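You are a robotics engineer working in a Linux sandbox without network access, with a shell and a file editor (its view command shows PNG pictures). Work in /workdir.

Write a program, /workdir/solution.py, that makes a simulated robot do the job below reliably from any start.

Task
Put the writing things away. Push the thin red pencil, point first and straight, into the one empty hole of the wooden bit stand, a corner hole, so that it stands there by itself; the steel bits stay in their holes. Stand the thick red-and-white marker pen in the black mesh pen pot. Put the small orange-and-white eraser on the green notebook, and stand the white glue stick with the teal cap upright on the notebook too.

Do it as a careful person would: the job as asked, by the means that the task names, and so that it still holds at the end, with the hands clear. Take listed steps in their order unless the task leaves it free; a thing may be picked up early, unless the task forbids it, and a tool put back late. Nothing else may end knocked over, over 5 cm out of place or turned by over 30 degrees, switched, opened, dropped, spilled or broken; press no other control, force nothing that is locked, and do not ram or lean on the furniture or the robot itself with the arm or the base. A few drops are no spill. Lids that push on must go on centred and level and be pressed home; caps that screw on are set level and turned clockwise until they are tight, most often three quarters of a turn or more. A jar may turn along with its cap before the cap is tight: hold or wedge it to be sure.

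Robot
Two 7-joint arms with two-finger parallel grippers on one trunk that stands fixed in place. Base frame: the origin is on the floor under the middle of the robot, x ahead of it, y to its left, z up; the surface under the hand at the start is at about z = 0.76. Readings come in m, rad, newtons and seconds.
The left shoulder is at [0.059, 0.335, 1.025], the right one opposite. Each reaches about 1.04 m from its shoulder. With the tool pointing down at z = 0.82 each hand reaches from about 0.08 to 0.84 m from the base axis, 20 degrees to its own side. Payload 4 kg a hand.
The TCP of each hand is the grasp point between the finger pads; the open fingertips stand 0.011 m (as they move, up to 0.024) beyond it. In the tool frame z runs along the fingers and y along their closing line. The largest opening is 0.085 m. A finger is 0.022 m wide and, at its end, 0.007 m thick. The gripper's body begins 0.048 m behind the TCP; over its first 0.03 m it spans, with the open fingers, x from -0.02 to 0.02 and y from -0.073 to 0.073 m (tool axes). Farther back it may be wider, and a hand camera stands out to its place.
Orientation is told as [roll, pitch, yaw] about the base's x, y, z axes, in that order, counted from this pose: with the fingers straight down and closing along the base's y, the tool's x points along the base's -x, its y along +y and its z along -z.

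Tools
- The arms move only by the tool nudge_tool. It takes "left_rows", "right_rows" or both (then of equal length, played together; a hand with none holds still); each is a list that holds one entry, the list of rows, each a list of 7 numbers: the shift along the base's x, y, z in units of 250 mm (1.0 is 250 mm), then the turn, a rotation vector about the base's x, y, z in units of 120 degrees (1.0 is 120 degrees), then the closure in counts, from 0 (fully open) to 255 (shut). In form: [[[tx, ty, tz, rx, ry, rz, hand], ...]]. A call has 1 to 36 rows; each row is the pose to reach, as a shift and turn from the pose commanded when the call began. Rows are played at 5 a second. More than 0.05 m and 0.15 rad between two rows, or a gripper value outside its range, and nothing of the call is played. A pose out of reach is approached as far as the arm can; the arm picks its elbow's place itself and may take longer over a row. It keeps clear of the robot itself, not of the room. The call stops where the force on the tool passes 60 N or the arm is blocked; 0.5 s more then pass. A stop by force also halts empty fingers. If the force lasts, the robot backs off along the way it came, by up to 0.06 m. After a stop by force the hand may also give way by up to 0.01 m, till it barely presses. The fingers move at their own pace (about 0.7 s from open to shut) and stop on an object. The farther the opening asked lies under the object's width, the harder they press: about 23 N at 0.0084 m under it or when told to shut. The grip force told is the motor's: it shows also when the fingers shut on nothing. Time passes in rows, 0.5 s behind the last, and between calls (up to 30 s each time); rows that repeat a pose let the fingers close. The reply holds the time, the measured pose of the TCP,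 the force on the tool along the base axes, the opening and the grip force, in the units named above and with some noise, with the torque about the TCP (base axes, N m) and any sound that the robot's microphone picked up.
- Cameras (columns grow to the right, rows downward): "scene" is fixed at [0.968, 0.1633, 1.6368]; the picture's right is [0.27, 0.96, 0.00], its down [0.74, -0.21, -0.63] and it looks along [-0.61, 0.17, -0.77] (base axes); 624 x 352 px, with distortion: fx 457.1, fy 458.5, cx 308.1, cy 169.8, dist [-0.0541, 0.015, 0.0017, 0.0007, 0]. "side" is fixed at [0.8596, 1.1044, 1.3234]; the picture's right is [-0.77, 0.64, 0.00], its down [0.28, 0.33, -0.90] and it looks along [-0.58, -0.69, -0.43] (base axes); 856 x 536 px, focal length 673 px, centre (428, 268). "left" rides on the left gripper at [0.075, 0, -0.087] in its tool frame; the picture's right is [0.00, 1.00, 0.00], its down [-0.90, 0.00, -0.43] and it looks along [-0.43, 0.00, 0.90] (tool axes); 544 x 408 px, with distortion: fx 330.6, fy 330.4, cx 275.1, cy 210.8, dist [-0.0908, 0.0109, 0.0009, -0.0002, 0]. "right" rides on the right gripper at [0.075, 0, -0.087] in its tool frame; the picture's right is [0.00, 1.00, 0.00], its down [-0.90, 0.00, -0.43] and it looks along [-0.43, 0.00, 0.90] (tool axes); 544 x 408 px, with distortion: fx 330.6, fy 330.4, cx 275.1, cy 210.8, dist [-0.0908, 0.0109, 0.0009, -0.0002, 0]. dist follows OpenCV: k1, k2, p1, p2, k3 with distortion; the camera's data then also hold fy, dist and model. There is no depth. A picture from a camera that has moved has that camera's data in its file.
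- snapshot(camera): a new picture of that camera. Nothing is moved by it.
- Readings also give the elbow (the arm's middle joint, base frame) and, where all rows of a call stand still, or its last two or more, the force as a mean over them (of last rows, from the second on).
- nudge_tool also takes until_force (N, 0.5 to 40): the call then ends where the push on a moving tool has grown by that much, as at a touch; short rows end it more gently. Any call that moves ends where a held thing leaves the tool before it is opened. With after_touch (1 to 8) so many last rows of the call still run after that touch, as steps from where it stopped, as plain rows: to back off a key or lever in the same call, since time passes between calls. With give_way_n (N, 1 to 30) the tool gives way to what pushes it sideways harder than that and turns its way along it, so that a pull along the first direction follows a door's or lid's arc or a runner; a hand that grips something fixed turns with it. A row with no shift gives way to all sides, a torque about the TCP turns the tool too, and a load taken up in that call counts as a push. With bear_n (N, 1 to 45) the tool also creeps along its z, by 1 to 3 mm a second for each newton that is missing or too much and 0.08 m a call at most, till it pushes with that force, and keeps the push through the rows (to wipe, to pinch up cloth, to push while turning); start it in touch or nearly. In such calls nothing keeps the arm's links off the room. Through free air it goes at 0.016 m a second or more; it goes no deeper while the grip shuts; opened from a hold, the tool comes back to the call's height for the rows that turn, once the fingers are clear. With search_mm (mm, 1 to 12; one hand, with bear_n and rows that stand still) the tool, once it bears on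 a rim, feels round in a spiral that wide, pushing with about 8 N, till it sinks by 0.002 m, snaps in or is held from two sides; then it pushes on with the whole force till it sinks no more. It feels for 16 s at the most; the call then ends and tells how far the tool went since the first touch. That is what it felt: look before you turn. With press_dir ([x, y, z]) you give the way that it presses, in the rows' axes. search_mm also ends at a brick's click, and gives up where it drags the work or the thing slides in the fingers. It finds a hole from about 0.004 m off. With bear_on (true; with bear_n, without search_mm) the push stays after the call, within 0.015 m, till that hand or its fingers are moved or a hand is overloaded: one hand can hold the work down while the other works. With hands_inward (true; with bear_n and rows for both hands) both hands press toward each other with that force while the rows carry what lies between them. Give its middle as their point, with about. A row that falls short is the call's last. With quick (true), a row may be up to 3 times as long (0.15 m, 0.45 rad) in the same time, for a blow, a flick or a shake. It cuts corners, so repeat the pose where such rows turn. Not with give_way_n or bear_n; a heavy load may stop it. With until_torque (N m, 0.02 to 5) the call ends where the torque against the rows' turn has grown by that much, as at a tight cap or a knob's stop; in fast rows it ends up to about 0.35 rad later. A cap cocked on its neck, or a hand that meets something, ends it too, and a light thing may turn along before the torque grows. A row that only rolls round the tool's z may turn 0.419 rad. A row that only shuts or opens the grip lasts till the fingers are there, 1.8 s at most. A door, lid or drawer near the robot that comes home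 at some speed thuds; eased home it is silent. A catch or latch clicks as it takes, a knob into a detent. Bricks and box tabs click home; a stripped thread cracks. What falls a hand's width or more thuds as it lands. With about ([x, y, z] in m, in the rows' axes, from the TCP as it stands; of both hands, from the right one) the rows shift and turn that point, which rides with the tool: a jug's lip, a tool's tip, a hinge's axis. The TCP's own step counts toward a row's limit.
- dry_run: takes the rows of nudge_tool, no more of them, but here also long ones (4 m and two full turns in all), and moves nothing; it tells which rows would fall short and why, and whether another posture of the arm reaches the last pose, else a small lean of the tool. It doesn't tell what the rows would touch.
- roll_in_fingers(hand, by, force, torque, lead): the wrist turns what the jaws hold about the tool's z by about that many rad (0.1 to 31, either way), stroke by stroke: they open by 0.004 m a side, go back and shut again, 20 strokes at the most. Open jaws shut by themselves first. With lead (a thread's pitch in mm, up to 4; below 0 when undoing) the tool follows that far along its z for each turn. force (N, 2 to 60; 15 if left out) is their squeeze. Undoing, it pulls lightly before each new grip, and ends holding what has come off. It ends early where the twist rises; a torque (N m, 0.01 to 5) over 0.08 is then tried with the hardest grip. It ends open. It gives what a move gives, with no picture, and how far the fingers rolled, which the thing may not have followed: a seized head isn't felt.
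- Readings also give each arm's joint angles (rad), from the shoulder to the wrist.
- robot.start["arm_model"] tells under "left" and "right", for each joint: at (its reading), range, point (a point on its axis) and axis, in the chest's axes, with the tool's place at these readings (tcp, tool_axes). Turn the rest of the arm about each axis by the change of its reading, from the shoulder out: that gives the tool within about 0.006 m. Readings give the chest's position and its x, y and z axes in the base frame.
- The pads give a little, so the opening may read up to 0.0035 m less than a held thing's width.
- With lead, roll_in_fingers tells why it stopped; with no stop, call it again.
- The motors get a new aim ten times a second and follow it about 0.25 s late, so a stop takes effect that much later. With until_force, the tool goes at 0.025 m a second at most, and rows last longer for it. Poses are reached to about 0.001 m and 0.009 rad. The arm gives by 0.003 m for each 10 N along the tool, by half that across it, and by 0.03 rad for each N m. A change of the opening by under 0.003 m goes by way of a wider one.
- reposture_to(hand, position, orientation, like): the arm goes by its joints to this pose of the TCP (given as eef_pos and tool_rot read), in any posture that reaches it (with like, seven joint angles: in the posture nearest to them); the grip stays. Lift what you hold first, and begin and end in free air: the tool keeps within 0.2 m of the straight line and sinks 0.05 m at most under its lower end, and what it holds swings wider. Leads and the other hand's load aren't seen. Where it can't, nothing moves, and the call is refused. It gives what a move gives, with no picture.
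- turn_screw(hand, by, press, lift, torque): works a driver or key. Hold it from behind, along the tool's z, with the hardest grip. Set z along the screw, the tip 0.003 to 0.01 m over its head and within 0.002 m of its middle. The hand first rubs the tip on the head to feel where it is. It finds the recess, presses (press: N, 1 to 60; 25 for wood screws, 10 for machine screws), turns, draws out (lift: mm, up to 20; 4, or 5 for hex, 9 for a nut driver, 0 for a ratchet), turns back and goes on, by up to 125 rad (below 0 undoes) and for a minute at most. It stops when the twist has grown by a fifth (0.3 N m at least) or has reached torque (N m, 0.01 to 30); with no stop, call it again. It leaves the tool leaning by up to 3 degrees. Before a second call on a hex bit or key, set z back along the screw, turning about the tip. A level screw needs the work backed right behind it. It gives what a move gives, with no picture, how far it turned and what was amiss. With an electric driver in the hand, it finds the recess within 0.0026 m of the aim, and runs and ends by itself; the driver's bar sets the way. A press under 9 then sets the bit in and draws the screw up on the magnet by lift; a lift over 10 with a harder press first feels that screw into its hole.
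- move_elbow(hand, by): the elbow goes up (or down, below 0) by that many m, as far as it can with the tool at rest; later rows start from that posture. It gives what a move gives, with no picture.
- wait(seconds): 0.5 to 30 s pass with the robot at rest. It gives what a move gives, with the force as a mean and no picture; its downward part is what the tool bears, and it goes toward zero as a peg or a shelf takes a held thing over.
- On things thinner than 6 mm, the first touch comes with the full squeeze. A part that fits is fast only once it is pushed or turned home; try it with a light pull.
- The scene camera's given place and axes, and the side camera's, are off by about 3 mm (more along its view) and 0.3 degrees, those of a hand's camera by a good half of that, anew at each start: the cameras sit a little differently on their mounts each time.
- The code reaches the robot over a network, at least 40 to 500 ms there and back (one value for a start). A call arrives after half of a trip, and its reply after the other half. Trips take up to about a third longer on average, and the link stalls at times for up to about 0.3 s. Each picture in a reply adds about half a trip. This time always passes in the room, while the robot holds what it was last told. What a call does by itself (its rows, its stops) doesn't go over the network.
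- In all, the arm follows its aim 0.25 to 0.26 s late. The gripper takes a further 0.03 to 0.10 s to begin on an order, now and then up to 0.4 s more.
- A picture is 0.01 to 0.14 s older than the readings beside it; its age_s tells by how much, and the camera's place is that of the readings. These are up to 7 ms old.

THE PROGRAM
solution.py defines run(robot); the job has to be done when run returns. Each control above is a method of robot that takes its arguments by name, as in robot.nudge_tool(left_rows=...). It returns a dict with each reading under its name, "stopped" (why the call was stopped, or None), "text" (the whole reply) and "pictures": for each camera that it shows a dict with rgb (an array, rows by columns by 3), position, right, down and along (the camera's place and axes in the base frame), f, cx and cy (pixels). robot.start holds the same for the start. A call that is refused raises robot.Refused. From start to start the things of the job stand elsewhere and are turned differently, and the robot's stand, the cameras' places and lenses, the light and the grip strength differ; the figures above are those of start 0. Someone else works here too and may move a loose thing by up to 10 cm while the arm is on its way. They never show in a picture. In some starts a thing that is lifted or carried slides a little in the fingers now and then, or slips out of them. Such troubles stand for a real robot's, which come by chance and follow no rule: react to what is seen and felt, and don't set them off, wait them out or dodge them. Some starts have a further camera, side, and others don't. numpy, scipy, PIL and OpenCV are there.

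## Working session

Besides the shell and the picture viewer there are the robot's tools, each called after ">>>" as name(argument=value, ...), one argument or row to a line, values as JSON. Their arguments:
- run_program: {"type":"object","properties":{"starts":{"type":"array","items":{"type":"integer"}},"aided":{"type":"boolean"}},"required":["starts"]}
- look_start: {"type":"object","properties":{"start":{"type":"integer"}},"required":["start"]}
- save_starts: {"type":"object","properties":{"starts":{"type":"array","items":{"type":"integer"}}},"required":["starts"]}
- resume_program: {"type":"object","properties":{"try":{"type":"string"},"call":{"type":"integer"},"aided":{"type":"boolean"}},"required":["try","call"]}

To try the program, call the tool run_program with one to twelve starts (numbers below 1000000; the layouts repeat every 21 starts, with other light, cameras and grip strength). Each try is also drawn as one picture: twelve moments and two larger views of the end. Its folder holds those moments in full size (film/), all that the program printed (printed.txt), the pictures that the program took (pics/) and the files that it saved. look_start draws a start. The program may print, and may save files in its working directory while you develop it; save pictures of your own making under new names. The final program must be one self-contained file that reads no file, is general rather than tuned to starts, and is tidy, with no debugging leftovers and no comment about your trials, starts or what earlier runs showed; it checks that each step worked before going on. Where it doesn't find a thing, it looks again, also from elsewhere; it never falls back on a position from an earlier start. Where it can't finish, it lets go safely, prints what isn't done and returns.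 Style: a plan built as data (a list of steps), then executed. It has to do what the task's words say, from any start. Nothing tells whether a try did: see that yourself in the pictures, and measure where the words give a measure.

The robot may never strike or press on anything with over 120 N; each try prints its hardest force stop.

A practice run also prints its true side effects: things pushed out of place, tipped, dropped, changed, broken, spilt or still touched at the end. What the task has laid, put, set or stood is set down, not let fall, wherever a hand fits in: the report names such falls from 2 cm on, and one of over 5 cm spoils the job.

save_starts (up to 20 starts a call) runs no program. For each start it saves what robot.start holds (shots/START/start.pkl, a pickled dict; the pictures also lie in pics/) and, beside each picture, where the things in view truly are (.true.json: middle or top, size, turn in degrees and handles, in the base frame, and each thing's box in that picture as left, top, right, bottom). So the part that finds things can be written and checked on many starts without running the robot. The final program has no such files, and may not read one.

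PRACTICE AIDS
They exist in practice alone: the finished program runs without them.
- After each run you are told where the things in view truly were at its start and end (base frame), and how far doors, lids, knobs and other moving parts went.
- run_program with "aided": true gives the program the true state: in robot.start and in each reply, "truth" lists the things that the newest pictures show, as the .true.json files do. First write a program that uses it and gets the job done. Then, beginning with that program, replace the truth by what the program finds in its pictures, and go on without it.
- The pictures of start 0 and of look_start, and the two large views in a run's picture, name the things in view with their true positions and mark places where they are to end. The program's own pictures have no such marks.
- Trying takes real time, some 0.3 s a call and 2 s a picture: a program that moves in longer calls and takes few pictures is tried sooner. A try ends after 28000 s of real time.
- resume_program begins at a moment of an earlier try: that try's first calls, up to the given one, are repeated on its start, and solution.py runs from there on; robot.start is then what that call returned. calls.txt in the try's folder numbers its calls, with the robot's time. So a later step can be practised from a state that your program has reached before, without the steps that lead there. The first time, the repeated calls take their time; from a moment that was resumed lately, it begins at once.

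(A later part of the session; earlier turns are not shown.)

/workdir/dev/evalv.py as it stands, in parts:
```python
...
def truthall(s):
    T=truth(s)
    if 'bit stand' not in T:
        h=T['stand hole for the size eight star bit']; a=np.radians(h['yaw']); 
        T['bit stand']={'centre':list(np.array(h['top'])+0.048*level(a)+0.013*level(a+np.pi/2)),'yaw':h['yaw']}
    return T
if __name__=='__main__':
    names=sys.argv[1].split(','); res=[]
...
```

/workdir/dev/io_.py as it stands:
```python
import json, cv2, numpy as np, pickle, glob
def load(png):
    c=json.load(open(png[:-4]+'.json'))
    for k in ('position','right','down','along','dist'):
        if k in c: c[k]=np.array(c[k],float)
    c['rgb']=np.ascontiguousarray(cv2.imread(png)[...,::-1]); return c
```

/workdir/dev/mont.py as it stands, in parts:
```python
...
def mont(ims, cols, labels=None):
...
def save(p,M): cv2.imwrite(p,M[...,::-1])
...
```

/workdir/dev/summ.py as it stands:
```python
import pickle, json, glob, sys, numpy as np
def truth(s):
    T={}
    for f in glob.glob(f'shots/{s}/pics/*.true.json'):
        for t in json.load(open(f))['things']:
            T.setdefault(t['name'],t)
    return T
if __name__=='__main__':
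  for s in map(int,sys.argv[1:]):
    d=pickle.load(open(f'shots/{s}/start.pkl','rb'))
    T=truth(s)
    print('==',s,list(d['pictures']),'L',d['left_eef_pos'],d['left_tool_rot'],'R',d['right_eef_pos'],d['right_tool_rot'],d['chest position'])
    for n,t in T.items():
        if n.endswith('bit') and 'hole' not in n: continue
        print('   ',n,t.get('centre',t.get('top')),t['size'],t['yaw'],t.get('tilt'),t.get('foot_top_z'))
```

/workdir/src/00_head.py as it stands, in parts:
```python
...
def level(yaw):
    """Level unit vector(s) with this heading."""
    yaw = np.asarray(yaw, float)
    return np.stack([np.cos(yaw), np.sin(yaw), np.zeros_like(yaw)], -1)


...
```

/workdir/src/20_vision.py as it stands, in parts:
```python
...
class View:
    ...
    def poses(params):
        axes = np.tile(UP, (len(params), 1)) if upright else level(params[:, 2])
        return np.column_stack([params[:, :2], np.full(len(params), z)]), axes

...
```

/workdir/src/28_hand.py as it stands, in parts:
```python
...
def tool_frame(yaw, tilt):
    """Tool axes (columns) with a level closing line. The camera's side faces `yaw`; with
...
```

```bash
cd /workdir && python3 dev/summ.py 0 1 2 5 && ls runs runs/007_start0 runs/007_start0/pics && python3 - <<'E'
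import pickle
d=pickle.load(open('shots/0/start.pkl','rb'))
for k,v in d.items():
    if k not in('pictures','text'): print(k,v)
print(d['text'])
print({k:v for k,v in d['pictures']['left'].items() if k!='rgb'})
E
```

```text
== 0 ['scene', 'right', 'left', 'side'] L [0.3654, 0.5094, 1.1281] [0.0, 0.0, 0.0] R [0.3758, 0.0172, 1.0987] [0.0, 0.0, 0.0] [0.0001, -0.0001, 1.0245]
    pencil [0.32, 0.35, 0.764] [0.172, 0.008, 0.008] -90.0 0 [0.76, 0.768]
    stand hole for the size eight star bit [0.407, 0.428, 0.77] [0.008, 0.008] -90.0 None None
    marker pen [0.32, 0.55, 0.769] [0.135, 0.02, 0.018] -90.0 0 [0.76, 0.778]
    pen pot [0.39, 0.243, 0.809] [0.08, 0.08, 0.098] 107.0 0 [0.76, 0.858]
    eraser [0.33, 0.765, 0.766] [0.062, 0.022, 0.012] -62.0 0 [0.76, 0.772]
    notebook [0.55, 0.592, 0.766] [0.155, 0.21, 0.013] 88.0 0 [0.76, 0.773]
    glue stick [0.436, 0.132, 0.808] [0.025, 0.024, 0.097] 0.0 0 [0.76, 0.857]
    bit stand [0.42, 0.38, 0.769] [0.128, 0.056, 0.019] -90.0 0 [0.76, 0.779]
== 1 ['scene', 'right', 'left', 'side'] L [0.3686, 0.3991, 1.1643] [0.0, 0.0, 0.0] R [0.4541, 0.0728, 1.0941] [0.0, 0.0, 0.0] [0.0001, 0.0001, 1.0248]
    pencil [0.37, 0.45, 0.764] [0.172, 0.008, 0.008] -90.0 0 [0.76, 0.768]
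    stand hole for the size eight star bit [0.457, 0.528, 0.77] [0.008, 0.008] -90.0 None None
    marker pen [0.37, 0.65, 0.769] [0.135, 0.02, 0.018] -90.0 0 [0.76, 0.778]
    pen pot [0.453, 0.314, 0.809] [0.08, 0.08, 0.098] -82.0 0 [0.76, 0.858]
    eraser [0.473, 0.959, 0.766] [0.062, 0.022, 0.012] 131.0 0 [0.76, 0.772]
    notebook [0.625, 0.685, 0.766] [0.155, 0.21, 0.013] -54.0 0 [0.76, 0.773]
    glue stick [0.337, 0.176, 0.808] [0.025, 0.024, 0.097] 101.0 0 [0.76, 0.857]
    bit stand [0.47, 0.48, 0.769] [0.128, 0.056, 0.019] -90.0 0 [0.76, 0.779]
== 2 ['scene', 'right', 'left', 'side'] L [0.3901, 0.244, 1.1141] [0.0, 0.001, 0.002] R [0.4536, -0.0742, 1.0493] [0.0, 0.0, 0.0] [-0.0, 0.0, 1.0246]
    pencil [0.544, 0.092, 0.764] [0.172, 0.008, 0.008] -135.0 0 [0.76, 0.768]
    stand hole for the size eight star bit [0.661, 0.086, 0.77] [0.008, 0.008] -135.0 None None
    marker pen [0.686, 0.233, 0.769] [0.135, 0.02, 0.018] -135.0 0 [0.76, 0.778]
    pen pot [0.321, -0.083, 0.809] [0.08, 0.08, 0.098] 14.0 0 [0.76, 0.858]
    eraser [0.808, 0.434, 0.766] [0.062, 0.022, 0.012] 93.0 0 [0.76, 0.772]
    notebook [0.859, 0.159, 0.766] [0.155, 0.21, 0.013] 45.0 0 [0.76, 0.773]
    glue stick [0.431, -0.052, 0.808] [0.025, 0.024, 0.097] -30.0 0 [0.76, 0.857]
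    left slotted screw [0.615, -0.207, 0.777] [0.008, 0.008, 0.011] -129.0 0 [0.772, 0.783]
    right slotted screw [0.6, -0.226, 0.777] [0.008, 0.008, 0.011] -129.0 0 [0.772, 0.783]
    right cross screw [0.63, -0.189, 0.777] [0.008, 0.008, 0.011] -129.0 0 [0.772, 0.783]
    left cross screw [0.645, -0.17, 0.777] [0.008, 0.008, 0.011] -129.0 0 [0.772, 0.783]
== 5 ['scene', 'right', 'left', 'side'] L [0.3388, 0.4707, 1.137] [0.0, 0.0, 0.0] R [0.4529, 0.0772, 1.1032] [0.0, 0.0, 0.0] [0.0001, -0.0, 1.0247]
    pencil [0.37, 0.4, 0.764] [0.172, 0.008, 0.008] -90.0 0 [0.76, 0.768]
    stand hole for the size eight star bit [0.457, 0.478, 0.77] [0.008, 0.008] -90.0 None None
    marker pen [0.37, 0.6, 0.769] [0.135, 0.02, 0.018] -90.0 0 [0.76, 0.778]
    pen pot [0.458, 0.158, 0.809] [0.08, 0.08, 0.098] 9.0 0 [0.76, 0.858]
    eraser [0.438, 0.936, 0.766] [0.062, 0.022, 0.012] -68.0 0 [0.76, 0.772]
    notebook [0.543, 0.717, 0.766] [0.155, 0.21, 0.013] -9.0 0 [0.76, 0.773]
    glue stick [0.3, 0.142, 0.808] [0.025, 0.024, 0.097] 18.0 0 [0.76, 0.857]
    bit stand [0.47, 0.43, 0.769] [0.128, 0.056, 0.019] -90.0 0 [0.76, 0.779]
runs:
003_start0
004_start0
005_start0
006_start0
007_start0
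007_start5
008_start0

runs/007_start0:
calls.txt
film
film.png
pics
printed.txt
solution.py

runs/007_start0/pics:
000_left.json
000_left.png
000_right.json
000_right.png
000_scene.json
000_scene.png
000_side.json
000_side.png
006_left.json
006_left.png
016_side.json
016_side.png
018_left.json
018_left.png
022_left.json
022_left.png
025_left.json
025_left.png
028_left.json
028_left.png
031_left.json
031_left.png
033_left.json
033_left.png
stopped None
time_s 0.0
left_eef_pos [0.3654, 0.5094, 1.1281]
left_tool_rot [0.0, 0.0, 0.0]
left_force [0.3, 0.2, 0.5]
left_torque [0.02, 0.0, -0.01]
left_width 0.0852
left_finger_force 0.0
left_joint angles [-0.138, 0.091, 0.449, 1.508, -0.04, 1.552, -2.557]
left_elbow [0.1026, 0.3374, 1.4428]
right_eef_pos [0.3758, 0.0172, 1.0987]
right_tool_rot [0.0, 0.0, 0.0]
right_force [-0.3, 0.1, -1.7]
right_torque [-0.02, 0.02, 0.01]
right_width 0.0851
right_finger_force 0.0
right_joint angles [0.899, 0.375, 0.108, 1.222, -0.04, 1.546, 2.346]
right_elbow [0.1609, -0.2104, 1.4165]
chest position [0.0001, -0.0001, 1.0245]
chest axes [[1.0, 0.0, 0.0], [0.0, 1.0, 0.0], [0.0, 0.0, 1.0]]
arm_model {'left': {'at': [-0.13701, 0.09076, 0.4489, 1.50814, -0.03927, 1.5516, -2.55656], 'range': [[-3.05433, 3.05433], [-2.19911, 2.19911], [-3.05433, 3.05433], [0.03491, 2.53073], [-3.05433, 3.05433], [-2.04204, 2.04204], [-3.05433, 3.05433]], 'point': [[0.06, 0.33, -0.1284], [0.0593, 0.3353, 0.0], [0.0773, 0.3442, 0.2095], [0.0997, 0.3415, 0.4188], [0.277, 0.4513, 0.4145], [0.3654, 0.5096, 0.4125], [0.3654, 0.5095, 0.245]], 'axis': [[0.0, 0.0, -1.0], [-0.1366, 0.9906, 0.0], [0.0898, 0.0124, 0.9959], [-0.5512, 0.8335, 0.0394], [0.8335, 0.5521, -0.0193], [-0.5522, 0.8337, 0.0], [-0.0001, 0.0, -1.0]], 'slides': [False, False, False, False, False, False, False], 'tcp':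 [0.3654, 0.5095, 0.103], 'tool_axes': [[-1.0, 0.0, 0.0001], [0.0, 1.0, 0.0], [-0.0001, 0.0, -1.0]]}, 'right': {'at': [0.89867, 0.37594, 0.10891, 1.22086, -0.03997, 1.54689, 2.3452], 'range': [[-3.05433, 3.05433], [-2.19911, 2.19911], [-3.05433, 3.05433], [0.03491, 2.53073], [-3.05433, 3.05433], [-2.04204, 2.04204], [-3.05433, 3.05433]], 'point': [[0.06, -0.33, -0.1284], [0.0642, -0.3333, 0.0], [0.1173, -0.2769, 0.1957], [0.1608, -0.212, 0.3911], [0.302, -0.0586, 0.3859], [0.3759, 0.0172, 0.3833], [0.3758, 0.0173, 0.2159]], 'axis': [[0.0, 0.0, 1.0], [-0.7825, 0.6227, 0.0], [-0.2286, -0.2873, -0.9301], [-0.7149, 0.6981, -0.0399], [-0.6991, -0.7146, 0.024], [-0.7148, 0.6993, 0.0], [0.0, 0.0001, 1.0]], 'slides': [False, False, False, False, False, False, False], 'tcp': [0.3758, 0.0173, 0.0738], 'tool_axes': [[-1.0, 0.0001, 0.0], [0.0001, 1.0, -0.0001], [0.0, -0.0001, -1.0]]}}
time_s: 0.0
left_eef_pos: [0.3654, 0.5094, 1.1281]
left_tool_rot: [0.0, 0.0, 0.0]
left_force: [0.3, 0.2, 0.5]
left_torque: [0.02, 0.0, -0.01]
left_width: 0.0852
left_finger_force: 0.0
left_joint angles: [-0.138, 0.091, 0.449, 1.508, -0.04, 1.552, -2.557]
left_elbow: [0.1026, 0.3374, 1.4428]
right_eef_pos: [0.3758, 0.0172, 1.0987]
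right_tool_rot: [0.0, 0.0, 0.0]
right_force: [-0.3, 0.1, -1.7]
right_torque: [-0.02, 0.02, 0.01]
right_width: 0.0851
right_finger_force: 0.0
right_joint angles: [0.899, 0.375, 0.108, 1.222, -0.04, 1.546, 2.346]
right_elbow: [0.1609, -0.2104, 1.4165]
chest position: [0.0001, -0.0001, 1.0245]
chest axes: [[1.0, 0.0, 0.0], [0.0, 1.0, 0.0], [0.0, 0.0, 1.0]]
{'position': array([0.2906, 0.5093, 1.215 ]), 'right': array([-9.0e-04,  1.0e+00,  1.8e-03]), 'down': array([0.9032, 0.    , 0.4292]), 'along': array([ 0.4292,  0.002 , -0.9032]), 'f': 330.6, 'cx': 275.1, 'cy': 210.8, 'fy': 330.4, 'dist': array([-0.0908,  0.0109,  0.0009, -0.0002,  0.    ]), 'model': 'radial', 'age_s': 0.04}
```

View /workdir/start0/pics/000_side.png

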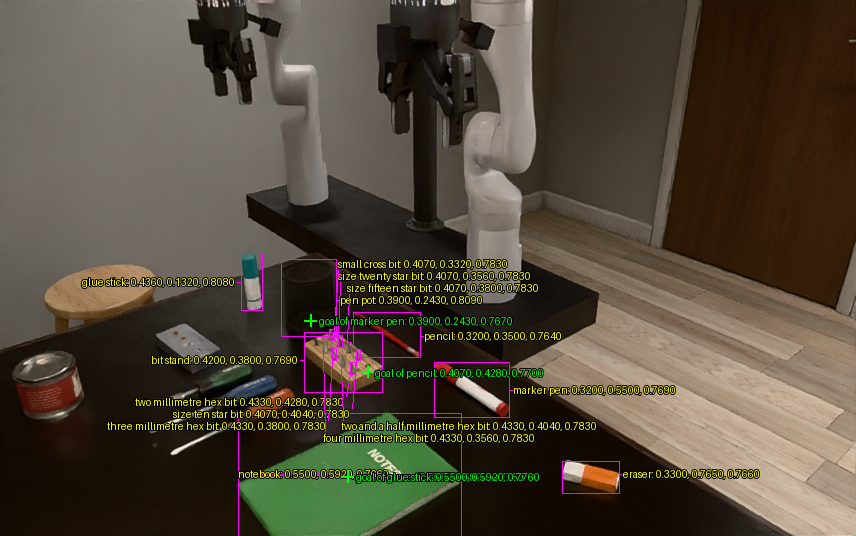

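View /workdir/start0/pics/000_scene.png

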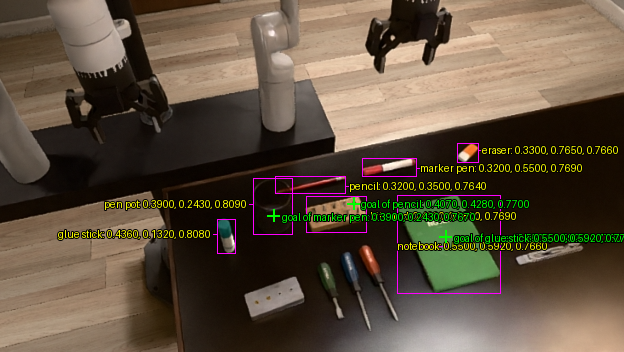

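```bash
cd /workdir && cat > dev/feas.py <<'E'
from evalv import *
SH={'left':np.array([0.06,0.33,1.0245]),'right':np.array([0.06,-0.33,1.0245])}
U,F,W=0.4208,0.3143,0.3095
def joints(hand,poses):
    R=tool_frame(poses[...,3],poses[...,4]); w=poses[...,:3]-W*R[...,2]-SH[hand]; r=np.linalg.norm(w,axis=-1)
    c=(r*r-U*U-F*F)/(2*U*F); bend=np.arccos(np.clip(c,-1,1))-np.maximum(c-1,0)
    a1=np.arctan2(w[...,1],w[...,0]); a2=np.arccos(w[...,2]/r)-np.arctan2(F*np.sin(bend),U+F*np.cos(bend))
    fore=Rotation.from_euler('ZY',np.stack([a1,a2+bend],-1).reshape(-1,2)).as_matrix().reshape(R.shape)
    M=np.swapaxes(fore,-1,-2)@R*[-1,-1,1]
    return np.stack([a1,a2,0*a1,bend,np.arctan2(M[...,1,2],M[...,0,2]),np.arccos(np.clip(M[...,2,2],-1,1)),np.arctan2(M[...,2,1],-M[...,2,0])],-1)
LO=np.array([-2.2,-1,-9,0.3,-2.6,0.25,-2.6]);HI=np.array([2.2,2,9,2.4,2.6,1.9,2.6])
def margin(h,p):
    q=joints(h,np.asarray(p,float)); return np.minimum(q-LO,HI-q).min(-1)
if __name__=='__main__':
  print(joints('left',np.array([0.3654, 0.5094, 1.1281,np.pi,0])),joints('right',np.array([0.3758, 0.0172, 1.0987,np.pi,0])))
  Y=np.linspace(-np.pi,np.pi,24,endpoint=False)
  for s in range(21):
    T=truthall(s); P=np.array(T['pencil']['centre']); y=np.radians(T['pencil']['yaw']); H=np.array(T['stand hole for the size eight star bit']['top'])
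    out=f'{s:2d} pencil {P[:2]} {T["pencil"]["yaw"]:.0f}'
    for h in HANDS:
        out+=' |'+h[0]
        for a in (20,30,45):
            a=np.radians(a); g=P-0.034*level(y)+[0,0,0.02]; z=tool_frame(y,a)[:,2]
            m=min(margin(h,[*g,y,a]),margin(h,[*(g-0.14*z),y,a]))
            mp=margin(h,np.column_stack([np.tile(H+[0,0,0.13],(24,1)),Y,np.full(24,a-np.pi/2)]))
            out+=f' {m:5.2f}/{mp.max():.2f}({(mp>0).sum():2d})'
    print(out, 'E',T['eraser']['centre'][:2],'N',T['notebook']['centre'][:2],'G',T['glue stick']['centre'][:2])
E
python3 dev/feas.py
```

```text
[ 5.31122848e-01  9.50759110e-02  0.00000000e+00  1.49417369e+00
  5.55206040e-17  1.55234305e+00 -2.61046981e+00] [ 0.83272328  0.37755114  0.          1.21699267  0.          1.54704884
 -2.30886937]
 0 pencil [0.32 0.35] -90 |l -0.10/0.39(10) -0.25/0.51(12) -0.36/0.56(17) |r -1.48/0.65( 6) -1.93/0.57( 7) -2.56/0.53( 6) E [0.33, 0.765] N [0.55, 0.592] G [0.436, 0.132]
 1 pencil [0.37 0.45] -90 |l  0.00/0.52(10) -0.11/0.57(12) -0.21/0.66(16) |r -2.29/0.32( 3) -2.78/0.24( 2) -3.49/-0.31( 0) E [0.473, 0.959] N [0.625, 0.685] G [0.337, 0.176]
 2 pencil [0.544 0.092] -135 |l  0.31/0.73(10)  0.19/0.79(10) -0.31/0.75(12) |r -0.98/0.79( 8) -1.41/0.81( 8) -2.01/0.74( 8) E [0.808, 0.434] N [0.859, 0.159] G [0.431, -0.052]
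 3 pencil [ 0.58  -0.014] -135 |l  0.22/0.81( 9) -0.31/0.74(10) -0.55/0.69( 9) |r -0.75/0.79( 9) -1.15/0.80( 9) -1.72/0.77( 9) E [0.873, 0.152] N [0.964, -0.115] G [0.535, -0.183]
 4 pencil [0.509 0.057] -135 |l  0.35/0.70(11)  0.24/0.81(11)  0.02/0.82(13) |r -0.68/0.78(10) -1.08/0.81(10) -1.65/0.76(10) E [0.843, 0.456] N [0.919, -0.022] G [0.365, -0.133]
 5 pencil [0.37 0.4 ] -90 |l  0.02/0.45(10) -0.12/0.56(11) -0.23/0.61(18) |r -1.93/0.50( 5) -2.40/0.38( 4) -3.07/0.16( 2) E [0.438, 0.936] N [0.543, 0.717] G [0.3, 0.142]
 6 pencil [0.37 0.4 ] -90 |l  0.02/0.45(10) -0.12/0.56(11) -0.23/0.61(18) |r -1.93/0.50( 5) -2.40/0.38( 4) -3.07/0.16( 2) E [0.519, 0.877] N [0.654, 0.596] G [0.438, 0.255]
 7 pencil [0.544 0.092] -135 |l  0.31/0.73(10)  0.19/0.79(10) -0.31/0.75(12) |r -0.98/0.79( 8) -1.41/0.81( 8) -2.01/0.74( 8) E [0.928, 0.424] N [0.9, 0.192] G [0.417, -0.112]
 8 pencil [0.544 0.021] -135 |l  0.38/0.80( 9)  0.20/0.78(11) -0.32/0.80(10) |r -0.70/0.82( 8) -1.10/0.74(10) -1.67/0.82(10) E [0.834, 0.32] N [0.909, 0.123] G [0.528, -0.113]
 9 pencil [0.544 0.092] -135 |l  0.31/0.73(10)  0.19/0.79(10) -0.31/0.75(12) |r -0.98/0.79( 8) -1.41/0.81( 8) -2.01/0.74( 8) E [0.792, 0.348] N [0.897, 0.198] G [0.487, -0.126]
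10 pencil [ 0.52 -0.15] -90 |l  0.45/0.75(10)  0.36/0.80(10)  0.31/0.72(10) |r  0.23/0.68(11)  0.14/0.75(12) -0.06/0.82(14) E [0.654, 0.412] N [0.797, 0.076] G [0.519, -0.44]
11 pencil [0.42 0.4 ] -90 |l  0.12/0.51(10) -0.02/0.60(12) -0.15/0.68(17) |r -2.06/0.41( 4) -2.53/0.31( 4) -3.19/-0.00( 0) E [0.429, 0.833] N [0.703, 0.67] G [0.469, 0.259]
12 pencil [0.32 0.45] -90 |l -0.10/0.48(10) -0.20/0.48(11) -0.28/0.61(19) |r -2.18/0.30( 6) -2.68/0.27( 2) -3.38/-0.16( 0) E [0.355, 0.925] N [0.676, 0.694] G [0.441, 0.154]
13 pencil [ 0.509 -0.014] -135 |l  0.47/0.78(10)  0.32/0.78(12)  0.05/0.82(11) |r -0.42/0.70(11) -0.79/0.77(12) -1.33/0.80(12) E [0.894, 0.221] N [0.838, 0.056] G [0.552, -0.163]
14 pencil [0.509 0.057] -135 |l  0.35/0.70(11)  0.24/0.81(11)  0.02/0.82(13) |r -0.68/0.78(10) -1.08/0.81(10) -1.65/0.76(10) E [0.727, 0.27] N [0.868, -0.03] G [0.495, 0.089]
15 pencil [ 0.544 -0.049] -135 |l  0.34/0.81( 9)  0.17/0.78(10) -0.37/0.79( 9) |r -0.47/0.75(10) -0.84/0.81(10) -1.37/0.76(11) E [0.776, 0.228] N [0.875, 0.006] G [0.531, -0.012]
16 pencil [0.544 0.021] -135 |l  0.38/0.80( 9)  0.20/0.78(11) -0.32/0.80(10) |r -0.70/0.82( 8) -1.10/0.74(10) -1.67/0.82(10) E [0.836, 0.364] N [0.928, -0.006] G [0.355, -0.211]
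17 pencil [0.32 0.35] -90 |l -0.10/0.39(10) -0.25/0.51(12) -0.36/0.56(17) |r -1.48/0.65( 6) -1.93/0.57( 7) -2.56/0.53( 6) E [0.318, 0.878] N [0.55, 0.579] G [0.283, 0.297]
18 pencil [ 0.57 -0.2 ] -90 |l  0.63/0.76( 8)  0.49/0.80( 8)  0.48/0.71( 8) |r  0.34/0.71(10)  0.24/0.82(11)  0.00/0.82(12) E [0.595, 0.394] N [0.732, 0.089] G [0.652, -0.44]
19 pencil [0.544 0.021] -135 |l  0.38/0.80( 9)  0.20/0.78(11) -0.32/0.80(10) |r -0.70/0.82( 8) -1.10/0.74(10) -1.67/0.82(10) E [0.617, 0.153] N [0.881, 0.038] G [0.37, -0.192]
20 pencil [ 0.509 -0.014] -135 |l  0.47/0.78(10)  0.32/0.78(12)  0.05/0.82(11) |r -0.42/0.70(11) -0.79/0.77(12) -1.33/0.80(12) E [0.706, 0.245] N [0.849, -0.091] G [0.513, -0.059]
```

```bash
cd /workdir && cat runs/007_start0/printed.txt | cut -c1-230 | head -50; cat runs/007_start0/calls.txt | cut -c1-150 | head -20; python3 - <<'E'
import sys; sys.path.insert(0,'dev')
from feas import *
np.set_printoptions(precision=2,suppress=True)
for p,y in (((0.32,0.384,0.784),-90),((0.32,0.484,0.784),-90),((0.6,0.01,0.784),-135),((0.57,0.116,0.784),-135)):
  for a in (30,45):
    y_=np.radians(y); a_=np.radians(a); z=tool_frame(y_,a_)[:,2]
    print(p,a,joints('left',np.array([*p,y_,a_])),joints('left',np.array([*(p-0.14*z),y_,a_])))
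E
```

```text
move right 8 t 2.3 pos [0.3513, -0.3002, 1.1296] err [ 1.3 -0.2 -0.4] F [-0.8, -0.5, -0.7] T [0.0, 0.03, 0.05] w 0.0851 0.1 stop None []
move left 22 t 7.3 pos [0.4493, 0.4, 0.9998] err [-0.7  0.  -0.2] F [-0.6, -0.5, 0.4] T [0.02, 0.05, 0.01] w 0.0352 0.2 stop None []
move left 15 t 10.9 pos [0.3196, 0.3719, 0.9039] err [-0.4 -1.4 -1. ] F [0.4, -0.6, 0.6] T [-0.01, 0.0, -0.02] w 0.0352 0.1 stop None []
move left 4 t 12.3 pos [0.317, 0.3724, 0.803] err [-3.  -0.9 -1.9] F [-0.9, -0.4, 0.3] T [0.02, -0.01, -0.01] w 0.0352 0.2 stop None []
   near ([0.257, 0.388, 0.764], -92.0, 45, [0.758, 0.769]) [0.42, 0.38, 0.769]
move left 3 t 13.6 pos [0.2559, 0.4116, 0.7943] err [-1.9  0.3 -2.6] F [-0.1, 1.0, -0.3] T [0.02, 0.02, 0.0] w 0.0352 0.0 stop None []
move left 6 t 15.5 pos [0.257, 0.4111, 0.7841] err [-0.8 -0.2  3.2] F [0.1, -0.3, 0.3] T [0.03, -0.01, 0.0] w 0.0352 0.0 stop stopped in row 6 (left hand): the force on the tool changed by as much as was asked; the commanded pose 
move left 4 t 16.9 pos [0.257, 0.4118, 0.7851] err [0.  0.7 0. ] F [0.2, 0.3, 0.4] T [0.0, 0.0, -0.01] w 0.0067 22.7 stop None []
tip in tool [0.063023   0.         0.09233515]
move left 6 t 18.8 pos [0.2566, 0.4108, 0.9856] err [-0.4 -1.   0.5] F [0.0, 0.0, 1.0] T [0.04, -0.02, 0.01] w 0.0067 22.3 stop None []
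move left 8 t 21.7 pos [0.4267, 0.4297, 1.0001] err [-1.   1.7  0.2] F [0.2, -0.3, 0.2] T [0.02, -0.03, 0.01] w 0.0067 22.8 stop None []
move left 12 t 25.5 pos [0.4276, 0.4279, 1.001] err [-0.1 -0.1  1.1] F [-0.2, -1.0, 0.3] T [0.0, 0.0, -0.01] w 0.0067 22.3 stop None []
   upright ([0.407, 0.428, 0.977], 54.0, 90, [0.891, 1.063]) [0.42, 0.38, 0.769]
move left 6 t 27.4 pos [0.4278, 0.4304, 0.8952] err [ 0.1  2.4 -0.7] F [0.7, 0.4, -0.8] T [0.0, 0.01, 0.01] w 0.0067 22.3 stop None []
   over ([0.407, 0.431, 0.871], 54.0, 90, [0.785, 0.957]) [0.42, 0.38, 0.769]
move left 9 t 29.7 pos [0.4282, 0.4278, 0.8796] err [ 0.5 -0.2  8.7] F [0.3, 0.1, 0.2] T [0.02, 0.02, 0.02] w 0.0067 22.9 stop stopped in row 8 (left hand): the force on the tool changed by as much as was asked; the commanded pose
   tip [0.40762717 0.42816096 0.76971685] [-0.5, 0.2, 0.1] [-0.01, 0.0, 0.01] []
   3 ([0.407, 0.428, 0.856], 49.0, 90, [0.77, 0.942]) [0.42, 0.38, 0.769]
move left 9 t 32.1 pos [0.4282, 0.4279, 0.8796] err [ 0.   0.1 25. ] F [0.1, 0.1, 1.1] T [0.03, 0.04, 0.0] w 0.0067 23.1 stop stopped in row 3 (left hand): the force on the tool changed by as much as was asked; the commanded pose 
   tip [0.40762717 0.42836096 0.76971685] [0.7, 0.1, 0.2] [-0.03, 0.03, -0.01] []
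   6 ([0.407, 0.428, 0.856], 32.0, 90, [0.77, 0.942]) [0.42, 0.38, 0.769]
move left 9 t 34.6 pos [0.4282, 0.4281, 0.8796] err [ 0.   0.2 25. ] F [0.6, 1.0, 0.6] T [0.05, 0.05, 0.02] w 0.0066 22.6 stop stopped in row 4 (left hand): the force on the tool changed by as much as was asked; the commanded pose
   tip [0.40761738 0.42921761 0.76993708] [-0.6, -0.3, 0.7] [-0.05, 0.04, 0.0] []
   12 ([0.408, 0.429, 0.856], -18.0, 89, [0.77, 0.942]) [0.42, 0.38, 0.769]
move left 4 t 37.4 pos [0.4283, 0.4287, 0.879] err [ 0.1  0.6 -0.6] F [-0.5, -0.5, 0.0] T [0.03, -0.03, 0.0] w 0.0222 0.0 stop None []
   open ([0.408, 0.429, 0.856], -19.0, 90, [0.77, 0.942]) [0.42, 0.38, 0.769]
move left 5 t 39.1 pos [0.4696, 0.4307, 0.9214] err [-1.   2.6 -0.6] F [0.3, -0.2, -0.1] T [-0.01, 0.01, -0.01] w 0.0222 0.1 stop None []
   away ([0.408, 0.429, 0.856], -19.0, 90, [0.77, 0.942]) [0.42, 0.38, 0.769]
1 2.3 s nudge_tool
2 7.3 s nudge_tool
3 10.9 s nudge_tool
4 12.3 s nudge_tool
5 12.4 s snapshot
6 13.6 s nudge_tool
7 15.5 s nudge_tool
8 16.9 s nudge_tool
9 18.8 s nudge_tool
10 21.7 s nudge_tool
11 25.5 s nudge_tool
12 25.5 s snapshot
13 27.4 s nudge_tool
14 27.5 s snapshot
15 29.7 s nudge_tool
16 30.8 s wait
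17 30.9 s snapshot
18 32.1 s nudge_tool
19 33.1 s wait
20 33.2 s snapshot
(0.32, 0.384, 0.784) 30 [ 0.68  0.66  0.    2.24 -0.65  0.7   2.85] [ 0.82  0.42  0.    1.99 -0.38  1.15  2.62]
(0.32, 0.384, 0.784) 45 [ 0.81  0.83  0.    2.1  -0.64  0.95  2.96] [ 0.96  0.68  0.    1.82 -0.43  1.36  2.78]
(0.32, 0.484, 0.784) 30 [ 0.87  0.72  0.    2.01 -0.43  0.87  2.8 ] [ 0.97  0.56  0.    1.73 -0.3   1.3   2.69]
(0.32, 0.484, 0.784) 45 [ 0.96  0.89  0.    1.83 -0.46  1.15  2.88] [ 1.07  0.81  0.    1.49 -0.35  1.55  2.78]
(0.6, 0.01, 0.784) 30 [-0.31  1.21 -0.    0.76 -0.47  1.44  2.17] [-0.23  1.29 -0.    0.17 -0.47  1.94  2.02]
(0.6, 0.01, 0.784) 45 [-0.23  1.4  -0.    0.48 -0.65  1.71  2.18] [-0.12  1.57 -0.   -0.23 -0.76  2.19  1.9 ]
(0.57, 0.116, 0.784) 30 [-0.17  1.06 -0.    1.1  -0.43  1.32  2.37] [-0.08  1.04 -0.    0.73 -0.4   1.71  2.29]
(0.57, 0.116, 0.784) 45 [-0.09  1.23 -0.    0.87 -0.57  1.6   2.42] [ 0.01  1.47  0.   -0.02 -0.65  2.2   2.12]
```

```bash
cd /workdir && ls runs/007_start5/pics runs/008_start0/pics | grep png | tr '\n' ' '; python3 - <<'E'
import sys; sys.path.insert(0,'dev')
from io_ import *; from mont import *
fs=['runs/007_start0/pics/006_left.png','runs/007_start0/pics/018_left.png','runs/007_start0/pics/022_left.png','runs/007_start0/pics/033_left.png']
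save('view/a.png',mont([load(f)['rgb'] for f in fs],2,[f[-12:] for f in fs]))
E
```

```text
000_left.png 000_right.png 000_scene.png 000_side.png 006_left.png 015_side.png 018_left.png 021_left.png 024_left.png 028_left.png 030_left.png 032_left.png 037_side.png 044_left.png 047_left.png 050_left.png 
```

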